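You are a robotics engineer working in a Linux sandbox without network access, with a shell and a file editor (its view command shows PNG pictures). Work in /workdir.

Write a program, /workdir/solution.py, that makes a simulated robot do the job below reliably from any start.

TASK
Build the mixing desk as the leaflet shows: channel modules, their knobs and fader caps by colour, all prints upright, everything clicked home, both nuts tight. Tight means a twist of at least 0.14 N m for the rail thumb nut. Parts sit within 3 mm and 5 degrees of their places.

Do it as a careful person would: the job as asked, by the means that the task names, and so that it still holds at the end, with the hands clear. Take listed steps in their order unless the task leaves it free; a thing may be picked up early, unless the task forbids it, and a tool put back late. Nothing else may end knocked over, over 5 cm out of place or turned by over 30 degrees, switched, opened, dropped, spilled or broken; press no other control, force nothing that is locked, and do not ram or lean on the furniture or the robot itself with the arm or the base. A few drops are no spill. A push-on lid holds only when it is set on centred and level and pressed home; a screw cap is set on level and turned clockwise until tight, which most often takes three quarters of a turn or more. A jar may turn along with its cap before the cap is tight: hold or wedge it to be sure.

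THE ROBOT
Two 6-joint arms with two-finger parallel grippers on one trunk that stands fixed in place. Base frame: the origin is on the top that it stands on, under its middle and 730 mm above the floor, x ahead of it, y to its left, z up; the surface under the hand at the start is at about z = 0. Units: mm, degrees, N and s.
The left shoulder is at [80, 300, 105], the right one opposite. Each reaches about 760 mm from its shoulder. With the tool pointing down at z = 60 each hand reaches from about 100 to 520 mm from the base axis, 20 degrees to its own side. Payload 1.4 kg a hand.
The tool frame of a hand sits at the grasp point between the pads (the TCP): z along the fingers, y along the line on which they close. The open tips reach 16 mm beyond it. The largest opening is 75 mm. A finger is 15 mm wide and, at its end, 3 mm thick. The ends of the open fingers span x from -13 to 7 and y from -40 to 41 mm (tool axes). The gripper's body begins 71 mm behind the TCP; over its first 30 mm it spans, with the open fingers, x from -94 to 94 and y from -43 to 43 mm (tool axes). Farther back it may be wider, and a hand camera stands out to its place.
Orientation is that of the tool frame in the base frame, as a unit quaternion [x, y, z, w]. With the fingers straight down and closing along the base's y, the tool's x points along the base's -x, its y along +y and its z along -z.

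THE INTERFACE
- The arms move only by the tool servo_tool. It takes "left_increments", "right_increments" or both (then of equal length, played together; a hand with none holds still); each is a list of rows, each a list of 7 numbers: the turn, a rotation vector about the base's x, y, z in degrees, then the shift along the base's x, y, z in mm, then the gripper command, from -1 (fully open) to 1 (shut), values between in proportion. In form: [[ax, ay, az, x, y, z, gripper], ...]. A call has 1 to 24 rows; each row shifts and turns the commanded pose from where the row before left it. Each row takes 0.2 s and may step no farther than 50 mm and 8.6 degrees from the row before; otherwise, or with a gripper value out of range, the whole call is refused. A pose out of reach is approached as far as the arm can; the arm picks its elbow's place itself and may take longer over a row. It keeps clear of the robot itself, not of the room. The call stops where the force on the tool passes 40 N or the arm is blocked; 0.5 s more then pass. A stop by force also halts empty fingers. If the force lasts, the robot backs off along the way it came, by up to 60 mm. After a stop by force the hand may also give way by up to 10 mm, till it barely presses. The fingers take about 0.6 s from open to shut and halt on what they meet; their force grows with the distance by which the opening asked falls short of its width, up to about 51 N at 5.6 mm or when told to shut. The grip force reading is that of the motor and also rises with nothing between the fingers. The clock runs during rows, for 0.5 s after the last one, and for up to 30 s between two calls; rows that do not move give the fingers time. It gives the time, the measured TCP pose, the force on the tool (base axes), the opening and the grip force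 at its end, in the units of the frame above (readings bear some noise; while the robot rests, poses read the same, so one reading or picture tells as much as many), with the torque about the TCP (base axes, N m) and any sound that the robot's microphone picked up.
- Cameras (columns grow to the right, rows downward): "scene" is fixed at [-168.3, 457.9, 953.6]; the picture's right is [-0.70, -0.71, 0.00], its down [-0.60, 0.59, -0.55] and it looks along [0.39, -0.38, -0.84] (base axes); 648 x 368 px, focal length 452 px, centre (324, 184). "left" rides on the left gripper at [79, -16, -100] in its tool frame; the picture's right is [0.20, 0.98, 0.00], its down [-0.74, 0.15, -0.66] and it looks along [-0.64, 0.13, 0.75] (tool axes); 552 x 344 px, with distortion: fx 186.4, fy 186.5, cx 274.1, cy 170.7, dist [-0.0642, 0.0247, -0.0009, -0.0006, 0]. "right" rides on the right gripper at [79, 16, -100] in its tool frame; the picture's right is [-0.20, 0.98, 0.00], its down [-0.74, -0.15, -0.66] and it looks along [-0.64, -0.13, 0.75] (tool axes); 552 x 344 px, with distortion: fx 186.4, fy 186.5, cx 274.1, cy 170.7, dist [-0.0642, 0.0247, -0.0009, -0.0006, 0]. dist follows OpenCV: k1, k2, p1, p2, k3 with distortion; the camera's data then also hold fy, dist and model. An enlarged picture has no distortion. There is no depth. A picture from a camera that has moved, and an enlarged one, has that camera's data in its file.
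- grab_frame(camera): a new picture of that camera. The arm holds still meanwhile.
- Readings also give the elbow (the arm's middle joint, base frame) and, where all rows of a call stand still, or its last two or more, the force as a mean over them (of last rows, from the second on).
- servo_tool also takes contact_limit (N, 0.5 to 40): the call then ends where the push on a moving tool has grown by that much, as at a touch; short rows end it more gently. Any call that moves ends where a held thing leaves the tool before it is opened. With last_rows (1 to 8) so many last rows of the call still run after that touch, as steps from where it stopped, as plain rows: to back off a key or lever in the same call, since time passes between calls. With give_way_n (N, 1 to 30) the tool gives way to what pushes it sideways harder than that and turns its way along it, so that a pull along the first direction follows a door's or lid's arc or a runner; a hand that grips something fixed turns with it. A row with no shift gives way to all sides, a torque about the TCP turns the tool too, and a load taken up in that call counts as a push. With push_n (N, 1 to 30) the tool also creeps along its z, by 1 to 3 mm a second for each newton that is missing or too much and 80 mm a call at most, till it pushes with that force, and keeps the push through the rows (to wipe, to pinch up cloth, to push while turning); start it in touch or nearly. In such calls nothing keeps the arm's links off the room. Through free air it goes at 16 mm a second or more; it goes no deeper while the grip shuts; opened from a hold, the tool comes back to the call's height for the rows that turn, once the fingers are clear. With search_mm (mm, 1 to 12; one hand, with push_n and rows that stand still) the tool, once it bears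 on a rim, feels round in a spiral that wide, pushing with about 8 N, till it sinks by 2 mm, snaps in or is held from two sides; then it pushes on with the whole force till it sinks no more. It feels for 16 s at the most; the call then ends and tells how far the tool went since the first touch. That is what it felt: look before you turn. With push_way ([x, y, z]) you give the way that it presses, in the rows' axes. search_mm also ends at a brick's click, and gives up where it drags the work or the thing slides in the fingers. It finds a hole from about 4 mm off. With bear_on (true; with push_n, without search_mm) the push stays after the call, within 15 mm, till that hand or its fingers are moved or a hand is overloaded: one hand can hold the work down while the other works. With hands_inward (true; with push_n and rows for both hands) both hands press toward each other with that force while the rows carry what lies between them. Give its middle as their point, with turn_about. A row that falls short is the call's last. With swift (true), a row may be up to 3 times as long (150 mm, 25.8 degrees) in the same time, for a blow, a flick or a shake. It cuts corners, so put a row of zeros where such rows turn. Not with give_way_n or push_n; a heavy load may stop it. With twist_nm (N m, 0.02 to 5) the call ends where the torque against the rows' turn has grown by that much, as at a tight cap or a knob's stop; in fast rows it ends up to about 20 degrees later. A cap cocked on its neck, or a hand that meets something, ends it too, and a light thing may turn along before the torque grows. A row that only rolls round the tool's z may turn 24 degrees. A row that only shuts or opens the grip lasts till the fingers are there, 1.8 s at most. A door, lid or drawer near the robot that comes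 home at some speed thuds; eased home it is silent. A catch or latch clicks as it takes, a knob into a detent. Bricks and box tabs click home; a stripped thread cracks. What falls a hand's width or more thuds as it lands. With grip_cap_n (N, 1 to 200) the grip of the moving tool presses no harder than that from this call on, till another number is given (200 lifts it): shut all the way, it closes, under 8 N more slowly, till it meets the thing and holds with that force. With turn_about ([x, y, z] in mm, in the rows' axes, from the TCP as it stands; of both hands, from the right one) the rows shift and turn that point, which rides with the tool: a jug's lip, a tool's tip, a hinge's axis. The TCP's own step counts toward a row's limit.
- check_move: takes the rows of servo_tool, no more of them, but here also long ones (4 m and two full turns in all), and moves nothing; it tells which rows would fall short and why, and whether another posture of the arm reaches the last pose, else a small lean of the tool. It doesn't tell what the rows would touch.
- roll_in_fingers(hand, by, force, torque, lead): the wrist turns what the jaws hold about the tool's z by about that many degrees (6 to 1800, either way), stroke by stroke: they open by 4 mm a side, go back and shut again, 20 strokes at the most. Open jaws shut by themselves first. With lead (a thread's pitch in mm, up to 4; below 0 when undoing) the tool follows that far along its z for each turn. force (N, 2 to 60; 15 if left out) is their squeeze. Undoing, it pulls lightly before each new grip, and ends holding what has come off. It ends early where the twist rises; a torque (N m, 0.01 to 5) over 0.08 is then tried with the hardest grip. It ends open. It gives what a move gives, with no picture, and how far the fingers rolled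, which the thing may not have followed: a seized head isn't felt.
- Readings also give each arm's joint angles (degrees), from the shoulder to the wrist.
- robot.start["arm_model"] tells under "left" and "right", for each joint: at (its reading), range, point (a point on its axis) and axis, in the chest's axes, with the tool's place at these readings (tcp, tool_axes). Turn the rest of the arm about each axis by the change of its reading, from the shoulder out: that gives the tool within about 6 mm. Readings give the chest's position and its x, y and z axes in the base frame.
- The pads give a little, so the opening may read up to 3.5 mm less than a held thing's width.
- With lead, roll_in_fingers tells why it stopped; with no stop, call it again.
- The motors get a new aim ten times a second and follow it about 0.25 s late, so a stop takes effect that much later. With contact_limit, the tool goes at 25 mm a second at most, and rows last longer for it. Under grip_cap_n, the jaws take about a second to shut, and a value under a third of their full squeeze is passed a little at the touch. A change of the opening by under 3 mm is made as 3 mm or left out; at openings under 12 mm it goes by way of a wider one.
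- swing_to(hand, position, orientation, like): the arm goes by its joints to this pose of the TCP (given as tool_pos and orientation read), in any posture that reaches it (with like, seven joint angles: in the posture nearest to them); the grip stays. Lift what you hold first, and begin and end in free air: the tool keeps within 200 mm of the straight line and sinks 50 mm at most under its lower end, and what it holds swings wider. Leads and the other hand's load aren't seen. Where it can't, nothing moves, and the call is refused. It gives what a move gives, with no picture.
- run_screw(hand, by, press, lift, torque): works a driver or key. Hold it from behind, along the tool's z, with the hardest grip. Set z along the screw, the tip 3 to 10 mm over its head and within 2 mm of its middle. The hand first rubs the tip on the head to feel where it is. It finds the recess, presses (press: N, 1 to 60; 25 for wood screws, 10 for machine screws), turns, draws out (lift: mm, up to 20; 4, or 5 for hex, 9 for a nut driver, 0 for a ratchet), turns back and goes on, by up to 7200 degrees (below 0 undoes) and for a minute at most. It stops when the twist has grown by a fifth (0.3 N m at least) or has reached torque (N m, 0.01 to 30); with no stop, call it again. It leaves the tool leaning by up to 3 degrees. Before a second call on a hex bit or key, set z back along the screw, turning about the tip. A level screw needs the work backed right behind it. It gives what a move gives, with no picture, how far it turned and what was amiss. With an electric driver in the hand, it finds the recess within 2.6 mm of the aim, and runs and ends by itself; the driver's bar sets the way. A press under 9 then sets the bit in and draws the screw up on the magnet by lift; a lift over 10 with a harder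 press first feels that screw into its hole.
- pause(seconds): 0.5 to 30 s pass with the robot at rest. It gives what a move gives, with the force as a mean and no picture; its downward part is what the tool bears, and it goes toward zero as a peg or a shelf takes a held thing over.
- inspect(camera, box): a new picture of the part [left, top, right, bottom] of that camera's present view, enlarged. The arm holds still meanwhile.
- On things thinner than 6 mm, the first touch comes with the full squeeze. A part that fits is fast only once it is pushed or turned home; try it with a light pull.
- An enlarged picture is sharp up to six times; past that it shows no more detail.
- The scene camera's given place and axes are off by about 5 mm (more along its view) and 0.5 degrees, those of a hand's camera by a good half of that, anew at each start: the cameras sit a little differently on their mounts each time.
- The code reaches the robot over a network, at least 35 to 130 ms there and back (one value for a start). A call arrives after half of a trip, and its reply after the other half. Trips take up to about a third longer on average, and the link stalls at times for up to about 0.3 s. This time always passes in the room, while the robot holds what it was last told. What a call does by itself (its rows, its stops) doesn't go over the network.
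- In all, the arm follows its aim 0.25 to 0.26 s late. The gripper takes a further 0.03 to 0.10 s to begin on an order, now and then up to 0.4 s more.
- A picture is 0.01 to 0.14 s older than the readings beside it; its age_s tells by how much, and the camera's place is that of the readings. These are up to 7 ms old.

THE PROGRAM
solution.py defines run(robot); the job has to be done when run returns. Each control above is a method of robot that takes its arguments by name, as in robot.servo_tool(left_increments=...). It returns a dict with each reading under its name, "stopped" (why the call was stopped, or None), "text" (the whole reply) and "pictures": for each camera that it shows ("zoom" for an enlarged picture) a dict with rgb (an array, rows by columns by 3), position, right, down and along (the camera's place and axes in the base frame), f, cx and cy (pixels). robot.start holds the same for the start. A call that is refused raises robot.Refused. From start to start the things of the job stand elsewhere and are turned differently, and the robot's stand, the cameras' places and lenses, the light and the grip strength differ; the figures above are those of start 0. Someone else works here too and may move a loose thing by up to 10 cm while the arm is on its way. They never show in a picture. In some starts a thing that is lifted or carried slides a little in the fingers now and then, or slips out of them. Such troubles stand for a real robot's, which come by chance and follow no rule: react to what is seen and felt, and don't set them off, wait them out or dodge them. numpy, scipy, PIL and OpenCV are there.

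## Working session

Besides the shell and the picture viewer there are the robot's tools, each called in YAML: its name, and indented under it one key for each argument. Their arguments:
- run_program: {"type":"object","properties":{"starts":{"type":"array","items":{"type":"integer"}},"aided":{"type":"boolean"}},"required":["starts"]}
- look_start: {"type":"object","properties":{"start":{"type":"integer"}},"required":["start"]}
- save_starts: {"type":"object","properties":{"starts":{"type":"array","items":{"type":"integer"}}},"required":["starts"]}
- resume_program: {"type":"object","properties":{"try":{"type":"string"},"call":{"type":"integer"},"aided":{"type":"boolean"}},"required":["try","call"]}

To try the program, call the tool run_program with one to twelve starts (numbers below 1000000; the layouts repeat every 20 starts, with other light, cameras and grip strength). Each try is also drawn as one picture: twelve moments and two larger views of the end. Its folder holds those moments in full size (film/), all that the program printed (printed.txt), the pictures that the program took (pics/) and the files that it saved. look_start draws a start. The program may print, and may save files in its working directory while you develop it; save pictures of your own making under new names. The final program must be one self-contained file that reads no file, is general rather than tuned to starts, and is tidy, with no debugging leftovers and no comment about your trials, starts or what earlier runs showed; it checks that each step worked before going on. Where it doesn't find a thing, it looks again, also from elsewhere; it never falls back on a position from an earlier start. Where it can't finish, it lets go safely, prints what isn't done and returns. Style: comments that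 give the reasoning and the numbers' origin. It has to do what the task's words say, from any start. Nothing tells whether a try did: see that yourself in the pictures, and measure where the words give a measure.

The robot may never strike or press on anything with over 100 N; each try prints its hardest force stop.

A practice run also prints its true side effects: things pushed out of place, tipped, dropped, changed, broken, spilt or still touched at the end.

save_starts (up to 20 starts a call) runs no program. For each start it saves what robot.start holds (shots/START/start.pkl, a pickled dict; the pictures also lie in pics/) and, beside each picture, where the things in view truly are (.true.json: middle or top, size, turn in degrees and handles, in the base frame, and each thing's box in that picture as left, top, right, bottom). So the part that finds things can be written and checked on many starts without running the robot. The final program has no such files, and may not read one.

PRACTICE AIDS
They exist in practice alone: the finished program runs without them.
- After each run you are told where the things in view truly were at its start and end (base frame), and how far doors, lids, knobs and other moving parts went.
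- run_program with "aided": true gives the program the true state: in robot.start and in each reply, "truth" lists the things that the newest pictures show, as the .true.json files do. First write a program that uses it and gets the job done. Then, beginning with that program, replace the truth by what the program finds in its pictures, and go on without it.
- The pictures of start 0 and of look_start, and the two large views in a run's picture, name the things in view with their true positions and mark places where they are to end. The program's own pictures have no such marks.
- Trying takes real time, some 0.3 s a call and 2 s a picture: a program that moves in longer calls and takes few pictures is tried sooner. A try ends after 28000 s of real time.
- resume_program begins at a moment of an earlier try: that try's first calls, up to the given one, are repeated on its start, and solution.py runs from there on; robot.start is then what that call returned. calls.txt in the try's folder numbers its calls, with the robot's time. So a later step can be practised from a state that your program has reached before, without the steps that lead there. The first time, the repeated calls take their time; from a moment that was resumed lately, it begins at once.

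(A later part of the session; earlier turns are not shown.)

```bash
cd /workdir; ls; wc -l src/*.py dev/*.py; cat solution.py
```

```text
dev
old
pics
runs
shots
solution.py
src
start0
tools
view
   216 src/10_geometry.py
   148 src/20_shapes.py
   242 src/30_vision.py
    74 src/35_room.py
   321 src/40_arm.py
   219 src/45_parts.py
   220 src/50_bench.py
   189 src/55_blobs.py
   171 src/60_planner.py
   198 src/70_job.py
    77 dev/cal0.py
    24 dev/cal1.py
    27 dev/cal2.py
    20 dev/cal3.py
    33 dev/cal4.py
    50 dev/core.py
    27 dev/ds.py
    15 dev/hand.py
    29 dev/hook.py
    29 dev/id1.py
    75 dev/k0.py
    28 dev/k1.py
    58 dev/k2.py
    20 dev/load.py
    26 dev/m1.py
    10 dev/m2.py
    24 dev/m3.py
    13 dev/m4.py
    22 dev/m5.py
    26 dev/m6.py
    26 dev/m7.py
    11 dev/m8.py
    15 dev/mos.py
    43 dev/tracer.py
    23 dev/tri.py
  2749 total
import sys;sys.path.insert(0,'/workdir/dev')
from tracer import *
def run(robot):
    b=Job(Proxy(robot))
    b.find_desk()
    for a in b.arms: b.calibrate(a)
    log('calibrated')
    b.survey(b.parts,np.zeros(3),(300,500))
    log('missing',[p.name for p in b.missing()])
    for p in b.parts[:5]:
        for k in range(4):
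            b.arms[0].play([b.arms[0].aim]);snapshot(b,p.name)
            try: b.fit_part(p,0)
            except Setback as e:
                log('SETBACK',e)
                if b.arm: print(e);return
            if p.fitted: break
    b.arms[0].play([b.arms[0].aim]);snapshot(b,'end')
    print('ok',round(time.time()-T0),round(time.process_time()))
```

```bash
cd /workdir; cat src/10_geometry.py src/20_shapes.py
```

```text
import functools
import itertools
from collections import namedtuple

import cv2
import numpy as np
from numpy.linalg import inv
from scipy.ndimage import gaussian_filter1d, maximum_filter1d
from scipy.spatial.transform import Rotation


class Setback(Exception):
    """A step did not work; the part has to be looked at and tried anew."""


# --------------------------------------------------------------------------
# Poses: 4 x 4 matrices or arrays of them, in mm and degrees
# --------------------------------------------------------------------------

X, Y, Z = np.eye(3)
HERE = np.eye(4)


def at(*place):
    T = np.eye(4)
    T[:3, 3] = np.hstack(place)
    return T


def turn(axis, angle):
    """A turn about a unit axis; an array of angles gives an array of poses."""
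    angle = np.radians(np.asarray(angle, float))[..., None, None]
    x, y, z = axis
    K = np.array([[0, -z, y, 0], [z, 0, -x, 0], [-y, x, 0, 0], [0, 0, 0, 0]])
    return HERE + np.sin(angle) * K + (1 - np.cos(angle)) * (K @ K)


def place(T):
    return T[..., :3, 3]


def rotvec(T):
    return Rotation.from_matrix(T[..., :3, :3]).as_rotvec(degrees=True)


def apply(T, points):
    turned = np.asarray(points, float) @ T[..., :3, :3].swapaxes(-1, -2)
    return turned + (place(T)[..., None, :] if np.ndim(points) > 1 else place(T))


def nudge(step, pivot=np.zeros(3)):
    """The move that turns by the vector step[:3] about the pivot and shifts by step[3:]."""
    return at(pivot + step[3:]) @ turn(unit(step[:3]), norm(step[:3])) @ at(-pivot)


def step_of(move, pivot):
    """The step for which nudge(step, pivot) is that move."""
    return np.r_[rotvec(move), apply(move, pivot) - pivot]


def norm(v):
    return np.linalg.norm(v, axis=-1)


def unit(v):
    return v / (norm(v)[..., None] + 1e-12)


def dot(a, b):
    return (a * b).sum(-1)


def angle_between(a, b):
    return np.degrees(np.arccos(np.clip(dot(unit(a), unit(b)), -1, 1)))


def swing(a, b):
    """The smallest turn that takes direction a to direction b, as a vector."""
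    return unit(np.cross(a, b)) * angle_between(a, b)


# --------------------------------------------------------------------------
# Shapes: a few convex solids and the marks printed on them
# --------------------------------------------------------------------------

NO_HUE = np.zeros(3)


class Solid:
    """A convex body between two anticlockwise rings of points.

    hue: the paint's colour direction, if it has one. soft: the radius by which
    its edges are rounded beyond the rings. seen: how far its edges can be
    trusted to show in a picture (0: it only hides things and is in the way).
    """

    def __init__(self, lower, upper, hue=NO_HUE, soft=0.0, seen=1.0):
        self.lower, self.upper = np.array(lower, float), np.array(upper, float)
        self.hue, self.soft, self.seen = hue, soft, seen
        self.corners = np.vstack([self.lower, self.upper])
        sides = unit(np.cross(np.roll(self.lower, -1, 0) - self.lower, self.upper - self.lower))
        axis = unit(np.cross(self.lower[1] - self.lower[0], self.lower[2] - self.lower[1]))
        self.normals = np.vstack([sides, -axis, axis])
        anchors = np.vstack([self.lower, self.lower[0], self.upper[0]])
        self.offsets = dot(self.normals, anchors) + soft
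        self.centre = self.corners.mean(0)
        self.radius = norm(self.corners - self.centre).max() + soft
        self.hull = self.skin(max(self.radius / 8, 3))

    def edges(self):
        """Each edge's ends, the normals beside it and whether it is a sharp one."""
        n, N = len(self.lower), self.normals
        for i in range(n):
            j = (i + 1) % n
            yield self.lower[i], self.lower[j], N[i], N[n], True
            yield self.upper[i], self.upper[j], N[i], N[n + 1], True
            yield self.lower[j], self.upper[j], N[i], N[j], n <= 8

    def skin(self, pitch):
        """Points all over its surface, about a pitch apart."""
        def between(a, b):
            return np.linspace(a, b, 1 + int(np.ceil(norm(b - a).max() / pitch)))

        outward = [unit(self.normals[:-2] + np.roll(self.normals[:-2], 1, 0)) + n
                   for n in self.normals[-2:]]
        lower, upper = (ring + self.soft * out
                        for ring, out in zip((self.lower, self.upper), outward))
        rings = np.vstack([between(lower, upper), between(lower, lower.mean(0)),
                           between(upper, upper.mean(0))])
        points = np.vstack([*rings, between(rings, np.roll(rings, -1, 1)).reshape(-1, 3)])
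        return points[np.unique(np.floor(points / pitch), axis=0, return_index=True)[1]]

    def gaps(self, points):
        """Distances of points from the solid, never too large; negative inside."""
        return (points @ self.normals.T - self.offsets).max(-1)

    def hides(self, points, eye, margin):
        """Which points the solid, grown by the margin, hides from the eye."""
        start = points @ self.normals.T - self.offsets - margin
        slope = (eye - points) @ self.normals.T
        with np.errstate(divide="ignore", invalid="ignore"):
            t = -start / slope
        enter = np.where(slope < 0, t, 0).max(1)
        leave = np.where(slope >= 0, t, 1).min(1)
        return enter < leave


def rectangle(x, y, z):
    return [(x[0], y[0], z), (x[1], y[0], z), (x[1], y[1], z), (x[0], y[1], z)]


def circle(radius, z, middle=(0, 0), sides=24):
    a = (np.arange(sides) + 0.5) * 2 * np.pi / sides
    return np.c_[middle[0] + radius * np.cos(a), middle[1] + radius * np.sin(a), np.full(sides, z)]


def span(middle, length):
    return middle - length / 2, middle + length / 2


def box(x, y, z, soft=0.0, **looks):
    x, y, z = ((low + soft, high - soft) for low, high in (x, y, z))
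    return Solid(rectangle(x, y, z[0]), rectangle(x, y, z[1]), soft=soft, **looks)


def drum(radii, z, middle=(0, 0), sides=24, **looks):
    return Solid(*(circle(r, height, middle, sides) for r, height in zip(radii, z)), **looks)


# A flat mark: its anticlockwise outline, the hue inside it less the hue
# outside, and whether it is lighter (1) or darker (-1) than its ground.
Mark = namedtuple("Mark", "outline hue light", defaults=(NO_HUE, 0))


class Shape:
    """Solids and marks, with points spread along all their edges."""

    def __init__(self, solids, marks=(), pitch=2.0):
        self.solids, self.marks = solids, marks
        rows = []

        def spread_along(a, b, *features):
            count = max(1, round(norm(b - a) / pitch))
            for t in (np.arange(count) + 0.5) / count:
                rows.append((a + t * (b - a), unit(b - a), norm(b - a) / count, *features))

        for index, s in enumerate(solids):
            for a, b, n1, n2, sharp in s.edges():
                spread_along(a, b, n1, n2, unit(n1 + n2), sharp and s.soft < 1, s.hue, 0,
                             s.soft, s.seen, index)
        for mark in marks:
            ring = np.array(mark.outline, float)
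            face = unit(np.cross(ring[1] - ring[0], ring[2] - ring[1]))
            for a, b in zip(ring, np.roll(ring, -1, 0)):
                spread_along(a, b, face, face, unit(np.cross(b - a, face)), True, mark.hue,
                             mark.light, 0, 1, -1)
        (self.points, self.along, self.length, self.n1, self.n2, self.out, self.sharp, self.hue,
         self.light, self.soft, self.seen, self.owner) = (np.array(c) for c in zip(*rows))
        self.corners = np.vstack([s.corners for s in solids])
        self.balls = np.array([[*s.centre, s.radius] for s in solids])
        self.centre = solids[0].centre
        self.radius = max(norm(s.corners - self.centre).max() + s.soft for s in solids)

    def hides(self, points, eye, margin, owner=-1):
        """Which points it hides from the eye; a solid does not hide its own edges."""
        hidden = np.zeros(len(points), bool)
        to_solids = self.balls[:, :3] - eye
        passes = (dot(to_solids, to_solids) - (unit(points - eye) @ to_solids.T) ** 2
                  < (self.balls[:, 3] + abs(margin)) ** 2)
        for index in np.flatnonzero(passes.any(0)):
            near = passes[:, index] & ~hidden & (owner != index)
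            hidden[near] = self.solids[index].hides(points[near], eye, margin)
        return hidden

    def gaps(self, points):
        return np.min([s.gaps(points) for s in self.solids], 0)


# --------------------------------------------------------------------------
# The kit. Sizes were measured in enlarged pictures. All places are given from
# the middle of the desk's top: x to the rear, y to the left, z up. A part's
# frame lies in the middle of the face that it sits on and has these axes once
# the part is fitted with its print upright.
# --------------------------------------------------------------------------

def hue_of(*rgb):
    return unit(np.array(rgb) - np.mean(rgb))


PAINTS = {"red": hue_of(200, 45, 45), "yellow": hue_of(235, 200, 40),
          "green": hue_of(50, 160, 80), "blue": hue_of(45, 95, 200)}
WOOD, ORANGE = hue_of(215, 170, 115), hue_of(230, 120, 30)

BOARD, TABLE = -38.0, -48.0
SLOTS = {colour: (-36.0, 113.0 - 52 * i) for i, colour in enumerate(PAINTS)}
STUDS, STUD_HEIGHT = ((36.8, 87.1), (36.8, -16.9)), 40.3
BATTERY_SLOT, METER_SLOT, AERIAL_SOCKET = (84.6, 31.0), (70.7, -103.9), (85.0, 118.6)
MASTER_SHAFT, PHONES_SHAFT = (-61.5, -106.9), (3.4, -106.9)
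MODULE_HEIGHT, TAB_HEIGHT, GAIN_X, FADER_X = 19.7, 7.6, 34.2, -27.7
CARD_DEPTH, PLUG_DEPTH, SHAFT_HEIGHT, TANG_HEIGHT, RAIL_HEIGHT = 11.0, 15.0, 12.3, 10.2, 20.0
KNOB_GAP, CAP_GAP = 1.5, 1.0
AERIAL_BLOCK, BLOCK_TOP, RACK_TOP = (24.5, -319.4), BOARD + 18, BOARD + 13


def patch(middle, size, z, hue=NO_HUE, light=0):
    return Mark(rectangle(span(middle[0], size[0]), span(middle[1], size[1]), z), hue, light)


def strokes(z, width, *lines, hue=NO_HUE):
    """Dark print: each line is given as x, y, x, y, ... of its corners."""
    marks = []
    for line in lines:
        corners = np.c_[np.reshape(line, (-1, 2)), np.full(len(line) // 2, z)]
        for a, b in zip(corners, corners[1:]):
            side = width / 2 * unit(np.cross(Z, b - a))
            marks.append(Mark([a - side, b - side, b + side, a + side], hue, -1))
    return marks


def bore(radius, z, middle=(0, 0)):
    """The mouth of a hole: on the underside at z = 0, else on top."""
    return Mark(circle(radius, z, middle)[::1 if z else -1], light=-1)


def card(x=span(0, 1.6), y=span(0, 1.6)):
    """The circuit card under a part, which plugs into a slot of the desk."""
    return box(x, y, (-CARD_DEPTH, 0), seen=0.3)


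def shaft(middle, z):
    """A potentiometer's shaft with the flat hexagonal nut at its foot."""
    return [drum((5.8, 5.8), (z, z + 1), middle, 6, seen=0),
            drum((3, 3), (z + 1, z + SHAFT_HEIGHT), middle, 12)]


def desk_shape():
    solids = [box((-110.6, 108.5), (-142, 142), (BOARD, 0), seen=0.3)]
    for y in ((142.7, 152), (-150.9, -140.2)):
        solids.append(box((-112.5, 108.5), y, (BOARD, 1.3), 1.5, hue=WOOD, seen=0.3))
    solids += [drum((2.8, 2.8), (0, STUD_HEIGHT), middle, 12) for middle in STUDS]
    solids += shaft(MASTER_SHAFT, 0) + shaft(PHONES_SHAFT, 0)
    marks = [patch((-103.4, SLOTS[c][1]), (12.4, 35.4), 0, PAINTS[c]) for c in PAINTS]
    frames = [(middle, (77.7, 10.2)) for middle in SLOTS.values()]
    for middle, size in frames + [(BATTERY_SLOT, (10.2, 48)), (METER_SLOT, (36.2, 10.2))]:
        marks += [patch(middle, size, 0, light=1),
                  patch(middle, np.subtract(size, 6.4), 0, light=-1)]
    marks += [Mark(circle(6.9, 0.5, AERIAL_SOCKET), light=1), bore(3.4, 0.5, AERIAL_SOCKET)]
    return Shape(solids, marks, 3)


def board_shape():
    """The board that the desk is fixed to, with the aerial's block and the racks' bars."""
    solids = [box((-166.7, 344), (-348.6, 399), (TABLE, BOARD)),
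              box(*(span(middle, 28) for middle in AERIAL_BLOCK), (BOARD, BLOCK_TOP))]
    bars = [(-9, 10, (176, 402)), (90.7, 10, (176, 402)),
            (91.3, 7, (-340, -281)), (114.8, 7, (-340, -281))]
    solids += [box(span(x, width), y, (BOARD, RACK_TOP)) for x, width, y in bars]
    solids += [box((82, 128), span(y, 7), (BOARD, RACK_TOP)) for y in (-225, -189)]
    return Shape(solids, pitch=6)


def print_on(colour):
    """Hue and lightness of the print: black on yellow, white on the rest."""
    return (NO_HUE, -1) if colour == "yellow" else (-PAINTS[colour], 1)


def module_shape(colour):
    top = MODULE_HEIGHT
    solids = [box((-60, 60), (-17.3, 17.3), (0, top), 0.99, hue=PAINTS[colour]),
              box((60, 82), (-12, 12), (0, TAB_HEIGHT)), card(x=(-35, 35)),
              box(span(FADER_X, 7.8), (-1.05, 1.05), (top, top + TANG_HEIGHT))]
    marks = [patch((-23.8, 0), (55.5, 2.9), top, light=-1)]
    marks += [patch((-50.6 + 6.63 * k, y), (0.8, 5.6), top, *print_on(colour))
              for k in range(9) for y in (-8.9, 8.9)]
    return Shape(solids + shaft((GAIN_X, 0), top), marks, 3)


def rail_shape():
    holes = [bore(3.9, z, (0, y)) for z in (0, RAIL_HEIGHT) for y in (-52, 52)]
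    return Shape([box((-9, 9), (-98, 98), (0, RAIL_HEIGHT))], holes, 3)


def nut_shape():
    """A knurled drum on a narrower collar."""
    solids = [drum((10.9, 10.9), (3.9, 14.4)), drum((7, 7), (0, 3.9), seen=0.3)]
    return Shape(solids, [bore(3.2, 15), bore(3.2, 0)])


def knob_shape(radii, height, disc, hue=NO_HUE, light=1):
    """A fluted cone with a metal disc on top and the bore beneath."""
    marks = [Mark(circle(disc, height), -hue, light), bore(3.1, 0)]
    return Shape([drum(radii, (0, height - 0.7), hue=hue)], marks)


def cap_shape(colour):
    body = box((-11.8, 11.8), (-7.8, 7.8), (0, 16), 1.5, hue=PAINTS[colour])
    slot = Mark(rectangle(span(0, 9), span(0, 2.8), 0)[::-1], light=-1)
    return Shape([body], [patch((0, 0), (2.3, 14.1), 16, *print_on(colour)), slot], 1.5)


def battery_shape():
    """Its marks are the straight strokes of the word BATTERY."""
    stems = [(0.9, y, 9.3, y) for y in (26.4, 7.9, 0.7, -4.3, -12.4)]
    bars = [(8.6, 11.4, 8.6, -10), (5.1, -5.2, 5.1, -9.8), (1.6, -5.2, 1.6, -10)]
    word = strokes(26, 1.6, *stems, *bars, (0.9, 18.2, 9.3, 15.1, 0.9, 11.9),
                   (0.9, -22.8, 4.3, -22.8), (9.3, -19.7, 4.3, -22.8, 9.3, -25.9))
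    body = box((-16.9, 16.9), (-35, 35), (0, 26), 2, hue=ORANGE)
    return Shape([body, card(y=(-20.5, 6.5)), card(y=(9.5, 20.5))], word)


def meter_shape():
    """Its marks are the face, the scale with its red end, the needle and the letters VU."""
    marks = [patch((0, 0), (31.5, 45.1), 22, light=1),
             *strokes(22, 0.9, (1.3, 18, 5.5, 12, 7.8, 5.5, 8.4, 0, 7.3, -7.5),
                      (3.2, 17.2, -13.8, 4.2)),
             *strokes(22, 1.7, (7.3, -7.5, 5, -13, 1.4, -17.6), hue=PAINTS["red"]),
             *strokes(22, 1.2, (-5.8, 5.6, -11.8, 3.3, -5.8, 1),
                      (-5.8, -0.7, -11.2, -0.7, -11.2, -4.8, -5.8, -4.8))]
    return Shape([box((-19, 19), (-26, 26), (0, 22), 1.5), card(x=(-14.5, 14.5))], marks)


def aerial_shape():
    return Shape([drum((6.5, 4.6), (13.5, 74.5)), drum((6.5, 6.5), (0, 13.5)),
                  drum((3, 3), (-PLUG_DEPTH, 0), sides=12)])
```

```bash
cd /workdir; cat src/30_vision.py src/35_room.py
```

```text
# --------------------------------------------------------------------------
# Fitting shapes to pictures by their edges
# --------------------------------------------------------------------------

# Edge strength is the step in brightness per pixel over the brightness itself.
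# Grain gives about 0.01, a clean edge 0.05 to 0.4.
CLEAR_EDGE = 0.05
# Blur and lighting make a part look larger or smaller by this much (mm) all round.
SIZE_DOUBT = 0.1

Edges = namedtuple("Edges", "pixel across gain points hue light loose weight length")
Fit = namedtuple("Fit", "T score length information covariance")
CHANCE = np.random.default_rng(0).standard_normal((500, 6))


class View:
    """A picture, the camera's pose and the (shape, pose) pairs that may hide things in it."""

    def __init__(self, picture, T, blockers=()):
        self.T, self.blockers = T, list(blockers)
        self.focal = np.array([picture["f"], picture.get("fy", picture["f"])])
        # The given centre counts from the picture's corner, arrays from a pixel's middle.
        self.centre = np.array([picture["cx"], picture["cy"]]) - 0.5
        self.dist = picture.get("dist", np.zeros(5))
        self.rgb = cv2.GaussianBlur(picture["rgb"].astype(np.float32), (0, 0), 0.6)
        self.size = np.array(self.rgb.shape[1::-1])

    @property
    def eye(self):
        return place(self.T)

    def project(self, points):
        """Pixels of points; those behind the camera land far outside the picture."""
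        local = (points - self.eye) @ self.T[:3, :3]
        depth = np.maximum(local[..., 2], 1e-3)
        x, y = (np.clip(local[..., k] / depth, -3, 3) for k in (0, 1))
        k1, k2, p1, p2, k3 = self.dist
        r = x * x + y * y
        bulge = 1 + r * (k1 + r * (k2 + r * k3))
        bent = [x * bulge + 2 * p1 * x * y + p2 * (r + 2 * x * x),
                y * bulge + 2 * p2 * x * y + p1 * (r + 2 * y * y)]
        return np.stack(bent, -1) * self.focal + self.centre

    def rays(self, pixels):
        K = np.array([[self.focal[0], 0, self.centre[0]], [0, self.focal[1], self.centre[1]],
                      [0, 0, 1]])
        flat = cv2.undistortPoints(np.reshape(pixels, (-1, 1, 2)).astype(float), K, self.dist)
        return unit(np.c_[flat[:, 0], np.ones(len(flat))] @ self.T[:3, :3].T)

    def inside(self, pixels, border=3):
        return ((pixels > border) & (pixels < self.size - 1 - border)).all(-1)

    def colours(self, pixels):
        """The colours at a two-dimensional array of pixels."""
        return cv2.remap(self.rgb, pixels.astype(np.float32), None, cv2.INTER_CUBIC,
                         borderMode=cv2.BORDER_REPLICATE)

    def shows(self, points):
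        return self.inside(self.project(points)) & ~self.hidden(points)

    def paint(self, points):
        """The colours at those of the points that are in view."""
        column, row = np.rint(self.project(points[self.shows(points)])).astype(int).T
        return self.rgb[row, column]

    def hidden(self, points, others=()):
        hidden = np.zeros(len(points), bool)
        for shape, T in (*self.blockers, *others):
            back = inv(T)
            hidden |= shape.hides(apply(back, points), apply(back, self.eye), -0.15)
        return hidden

    def shows_well(self, points):
        """Which points are near, seen steeply enough and clear of the border and the hand."""
        around = points + 15 * np.array([X, Y, -X, -Y])[:, None]
        shown = self.inside(self.project(around), 10).all(0) & ~self.hidden(points)
        shown &= self.hidden(around.reshape(-1, 3) + 40 * Z).reshape(4, -1).sum(0) == 0
        return shown & (norm(self.eye - points) < 400) & (angle_between(self.eye - points, Z) < 52)

    def covered(self, solids):
        """A mask of the pixels that (solid, pose) pairs take up."""
        mask = np.zeros(self.size[::-1], np.uint8)
        for solid, T in solids:
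            points = apply(T, solid.hull)
            points = points[angle_between(points - self.eye, self.T[:3, 2]) < 80]
            if len(points):
                cv2.fillConvexPoly(mask, cv2.convexHull(self.project(points).astype(np.int32)), 1)
        return mask

    def edges(self, shape, T, others=()):
        """The points of a shape's outline, creases and marks that this picture shows."""
        eye = apply(inv(T), self.eye)
        way = unit(eye - shape.points)
        front1, front2 = dot(way, shape.n1), dot(way, shape.n2)
        rim = (front1 > 0) != (front2 > 0)
        flat = (np.minimum(front1, front2) > 0.12) & shape.sharp
        i = np.flatnonzero((rim | flat) & (shape.seen > 0))
        side = unit(np.cross(shape.along[i], way[i]))
        side *= np.sign(dot(side, shape.out[i]) + 1e-9)[:, None]
        local = shape.points[i] + shape.soft[i, None] * np.where(rim[i, None], side, shape.out[i])
        keep = self.inside(self.project(apply(T, local)))
        keep[keep] = ~shape.hides(local[keep], eye, -0.15, shape.owner[i[keep]])
        keep[keep] = ~self.hidden(apply(T, local[keep]), others)
        i, points, side = i[keep], apply(T, local[keep]), side[keep] @ T[:3, :3].T
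        pixel = self.project(points)
        rates = np.stack([self.project(points + 0.1 * e) - pixel for e in np.eye(3)], -1) * 10
        tangent = unit(dot(rates, (shape.along[i] @ T[:3, :3].T)[:, None]))
        across = tangent[:, ::-1] * [1, -1]
        gain = (rates * across[..., None]).sum(1)
        sign = np.sign(dot(gain, side))[:, None]
        crease, mark = ~rim[i] & (shape.owner[i] >= 0), shape.owner[i] < 0
        hue = shape.hue[i] * ~crease[:, None]
        # Any step counts where nothing is known about the two sides, and a little otherwise.
        known = (norm(hue) > 0) | (shape.light[i] != 0)
        loose = np.where(known, np.where(mark, 0, 0.25), 1)
        weight = shape.seen[i] * np.where(crease, 0.3, 1)
        return Edges(pixel, across * sign, gain * sign, points, hue, shape.light[i], loose, weight,
                     shape.length[i])

    def responses(self, edges, offsets):
        """How much the picture looks like each edge at the offsets (px) across it."""
        step = offsets[1] - offsets[0]
        pixels = edges.pixel[:, None] + edges.across[:, None] * offsets[:, None]
        beside = edges.across[:, None, ::-1] * [1, -1]
        profile = sum(self.colours(pixels + k * beside) for k in (-1.2, 0, 1.2)) / 3
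        change = gaussian_filter1d(profile, 0.7 / step, axis=1, order=1, mode="nearest") / step
        level = gaussian_filter1d(profile.mean(-1), 3 / step, axis=1, mode="nearest") + 20
        light = change.mean(-1)
        # Shade scales a colour; what is left of the change is one of hue.
        tint = change - profile * (light / (profile.mean(-1) + 1))[..., None]
        wanted = -1.5 * dot(tint, edges.hue[:, None]) - light * edges.light[:, None]
        anything = np.sqrt(light ** 2 + 2 * dot(tint, tint))
        return (np.maximum(wanted, 0) + edges.loose[:, None] * anything) / level


def clarity(response):
    return response ** 2 / (response ** 2 + (CLEAR_EDGE / 2) ** 2)


def nearest_edges(view, edges, reach):
    """Offset (px) and clarity of the best edge within reach of each expected one."""
    offsets = np.arange(-reach - 2, reach + 2.01, 0.5)
    R = view.responses(edges, offsets)
    before, here, after = R[:, :-2], R[:, 1:-1], R[:, 2:]
    peak = (here >= before) & (here > after) & (abs(offsets[1:-1]) <= reach)
    worth = peak * np.sqrt(here) * np.exp(-0.5 * (offsets[1:-1] / reach) ** 2)
    rows, k = np.arange(len(R)), worth.argmax(1)
    a, b, c = before[rows, k], here[rows, k], after[rows, k]
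    fine = np.clip(0.25 * (c - a) / (2 * b - a - c + 1e-9), -0.5, 0.5)
    return offsets[k + 1] + fine, clarity(b) * peak[rows, k]


def weakest_side(view, shape, T):
    """The least share of edges met among those that face one way. Furniture offers
    long straight edges, but seldom ones that close all round."""
    edges = view.edges(shape, T)
    met = nearest_edges(view, edges, 2 + round(0.2 * np.median(norm(edges.gain))))[1]
    facing = np.maximum(edges.across @ circle(1, 0, sides=12)[:, :2].T, 0) ** 6
    length = edges.weight * edges.length
    return (((length * met) @ facing + 2) / (length @ facing + 2)).min()


def slopes(edges, pivot):
    """Pixels by which each edge moves across itself for a unit of each part of a step."""
    return np.c_[np.radians(np.cross(edges.points - pivot, edges.gain)), edges.gain]


def leeway(turn, shift):
    """Standard deviations of a step, as a matrix that scales six unit variables."""
    return np.diag(np.r_[np.broadcast_to(turn, 3), np.broadcast_to(shift, 3)].astype(float))


def search(view, edges, pivot, spread):
    """The step within the spread that lays most edges on the picture's, and their share.

    Edges are taken to move only across themselves, so one strip of pixels for
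    each serves all guesses. The guesses close in on the best in five rounds.
    """
    edges = Edges(*(column[::1 + len(edges.pixel) // 300] for column in edges))
    J = slopes(edges, pivot) @ spread
    sway = np.median(norm(J))
    reach = int(np.clip(3 * sway + 3, 5, 60))
    R = clarity(view.responses(edges, np.arange(-reach, reach + 1.0)))
    best, rows = np.zeros(6), np.arange(len(R))
    for width in (1.2, 0.7, 0.4, 0.2, 0.1):
        slack = max(0.35 * width * sway, 0.6)
        blurred = gaussian_filter1d(maximum_filter1d(R, 1 + 2 * int(slack / 2), axis=1), slack, 1)
        guesses = np.vstack([best, best + width * CHANCE])
        k = np.clip(np.rint(guesses @ J.T).astype(int) + reach, 0, 2 * reach)
        worth = blurred[rows, k] @ edges.weight * np.exp(-0.008 * dot(guesses, guesses))
        best = guesses[worth.argmax()]
    return best, worth.max() / edges.weight.sum()


def merit(found):
    """Edges met speak for a fit, edges missed against it."""
    return (found.score - 0.35) * found.length


def fit(items, view, spread, pivot=None, rough=True):
    """Move the (shape, pose) pairs as one until their edges lie on the picture's.

    The spread (see leeway) says how far from the given pose the truth may be.
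    Returns the first pair's new pose, the share of edges met, their length and,
    for a step about the pivot, the picture's information and the covariance left.
    """
    shape, T = items[0]
    pivot = apply(T, shape.centre) if pivot is None else pivot
    z, result = np.zeros(6), None
    for reach in (None, None, 3, 2, 1.5) if rough else (3, 2, 1.5):
        step = spread @ z
        moved = [(s, nudge(step, pivot) @ P) for s, P in items]
        each = [view.edges(*item, moved[:k] + moved[k + 1:]) for k, item in enumerate(moved)]
        edges = Edges(*(np.concatenate(column) for column in zip(*each)))
        if len(edges.pixel) < 12:
            return Fit(T, 0.0, 0.0, np.zeros((6, 6)), spread @ spread.T)
        if reach is None:
            narrow = 0.4 if z.any() else 1.0
            z = z + narrow * search(view, edges, pivot + step[3:], narrow * spread)[0]
            continue
        # The models are true to about 0.15 mm, which is more than a pixel when zoomed in.
        scale = np.maximum(1, 0.2 * norm(edges.gain))
        offset, clear = nearest_edges(view, edges, reach * round(np.median(scale)))
        # A seventh unknown lets the whole be a little larger or smaller than its model.
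        G = slopes(edges, pivot + step[3:])
        swell = SIZE_DOUBT * dot(edges.gain, edges.points - pivot - step[3:]) / shape.radius
        J, left = np.c_[G @ spread, swell], offset
        # Neighbouring points share their errors: a picture counts as some 60 at most.
        trust = edges.weight * clear * 60 / (60 + len(G)) / (0.5 * scale) ** 2
        for width in (reach, reach / 2, reach / 3):
            w = trust / (1 + (left / (width * scale)) ** 2)
            doubt = inv((J.T * w) @ J + np.eye(7))
            change = doubt @ (J.T @ (w * offset) - np.r_[z, 0])
            left = offset - J @ change
        z = z + change[:6]
        length = edges.weight * edges.length
        met = length @ (clear * np.exp(-0.5 * (left / scale) ** 2))
        result = Fit(nudge(spread @ z, pivot) @ T, met / length.sum(), length.sum(),
                     (G.T * w) @ G, spread @ doubt[:6, :6] @ spread.T)
    return result


# --------------------------------------------------------------------------
# What is in the way
# --------------------------------------------------------------------------

def disc(radius):
    return cv2.getStructuringElement(cv2.MORPH_ELLIPSE, (2 * radius + 1, 2 * radius + 1))


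def at_height(eye, rays, z):
    return eye + rays * ((z - eye[2]) / np.minimum(rays[..., 2:], -1e-3))


class Room:
    """The height of everything on the table, as a map of 2 mm cells."""

    CELL, CORNER, CELLS = 2.0, np.array([-520.0, -900.0]), np.array([450, 900])
    # The map is also kept with everything grown sideways by so many cells.
    GROWTH = np.array([0, 1, 2, 4, 7, 12, 20, 28, 36])

    def __init__(self, items, under=None):
        self.height = under.height.copy() if under else np.full(self.CELLS, TABLE, np.float32)
        for shape, T in items:
            for solid in shape.solids:
                self.add(solid, T)

    def cells(self, points):
        index = np.rint((points[..., :2] - self.CORNER) / self.CELL).astype(int)
        return tuple(np.moveaxis(np.clip(index, 0, self.CELLS - 1), -1, 0))

    def add(self, solid, T):
        corners = apply(T, solid.corners)
        rows, columns = (np.arange(index[0], index[1] + 1) for index in
                         self.cells(np.array([corners.min(0) - 4, corners.max(0) + 4])))
        normals = solid.normals @ T[:3, :3].T
        # Half a cell is added sideways, so that thin things fall on one.
        offsets = solid.offsets + normals @ place(T) + norm(normals[:, :2]) * self.CELL / 2
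        x, y = self.CORNER[0] + self.CELL * rows, self.CORNER[1] + self.CELL * columns
        rise = np.where(abs(normals[:, 2]) < 1e-6, 1e-6, normals[:, 2])
        z = (offsets - x[:, None, None] * normals[:, 0] - y[:, None] * normals[:, 1]) / rise
        top, bottom = z[..., rise > 0].min(-1), z[..., rise < 0].max(-1)
        window = np.ix_(rows, columns)
        self.height[window] = np.maximum(self.height[window], np.where(top > bottom, top, TABLE))

    def height_at(self, points):
        return self.height[self.cells(points)]

    def grown(self):
        maps = [self.height]
        for by in np.diff(self.GROWTH):
            maps.append(cv2.dilate(maps[-1], disc(by)))
        return np.stack(maps, -1)

    def gaps(self, points, radii):
        """The clearance of balls. Heights are known better than places and count double."""
        above = (points[..., 2] - radii).astype(np.float32)[..., None]
        beside = ((self.GROWTH + 0.5) * self.CELL - radii[:, None]).astype(np.float32)
        return np.minimum(2 * (above - self.grown[self.cells(points)]), beside).max(-1)

    def ground(self, eye, ray, rise):
        """The height of what a thing lies on whose middle is on the ray, so far above it."""
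        points = at_height(eye, ray, np.arange(60, TABLE - 1, -2)[:, None] + rise)
        heights = self.height_at(points)
        height = heights[np.argmax(heights >= points[:, 2] - rise - 0.1)]
        # Parts lie between the racks' bars and beside the block rather than on them.
        return height if height > BLOCK_TOP + 1 else min(height, BOARD)

    def shows(self, points, eyes):
        """Whether nothing stands between points and eyes, but for the first 20 mm."""
        way = eyes - points
        ray = np.linspace(points + 20 * unit(way), points + 0.8 * way, 40)
        return (ray[..., 2] > self.height_at(ray)).all(0)
```

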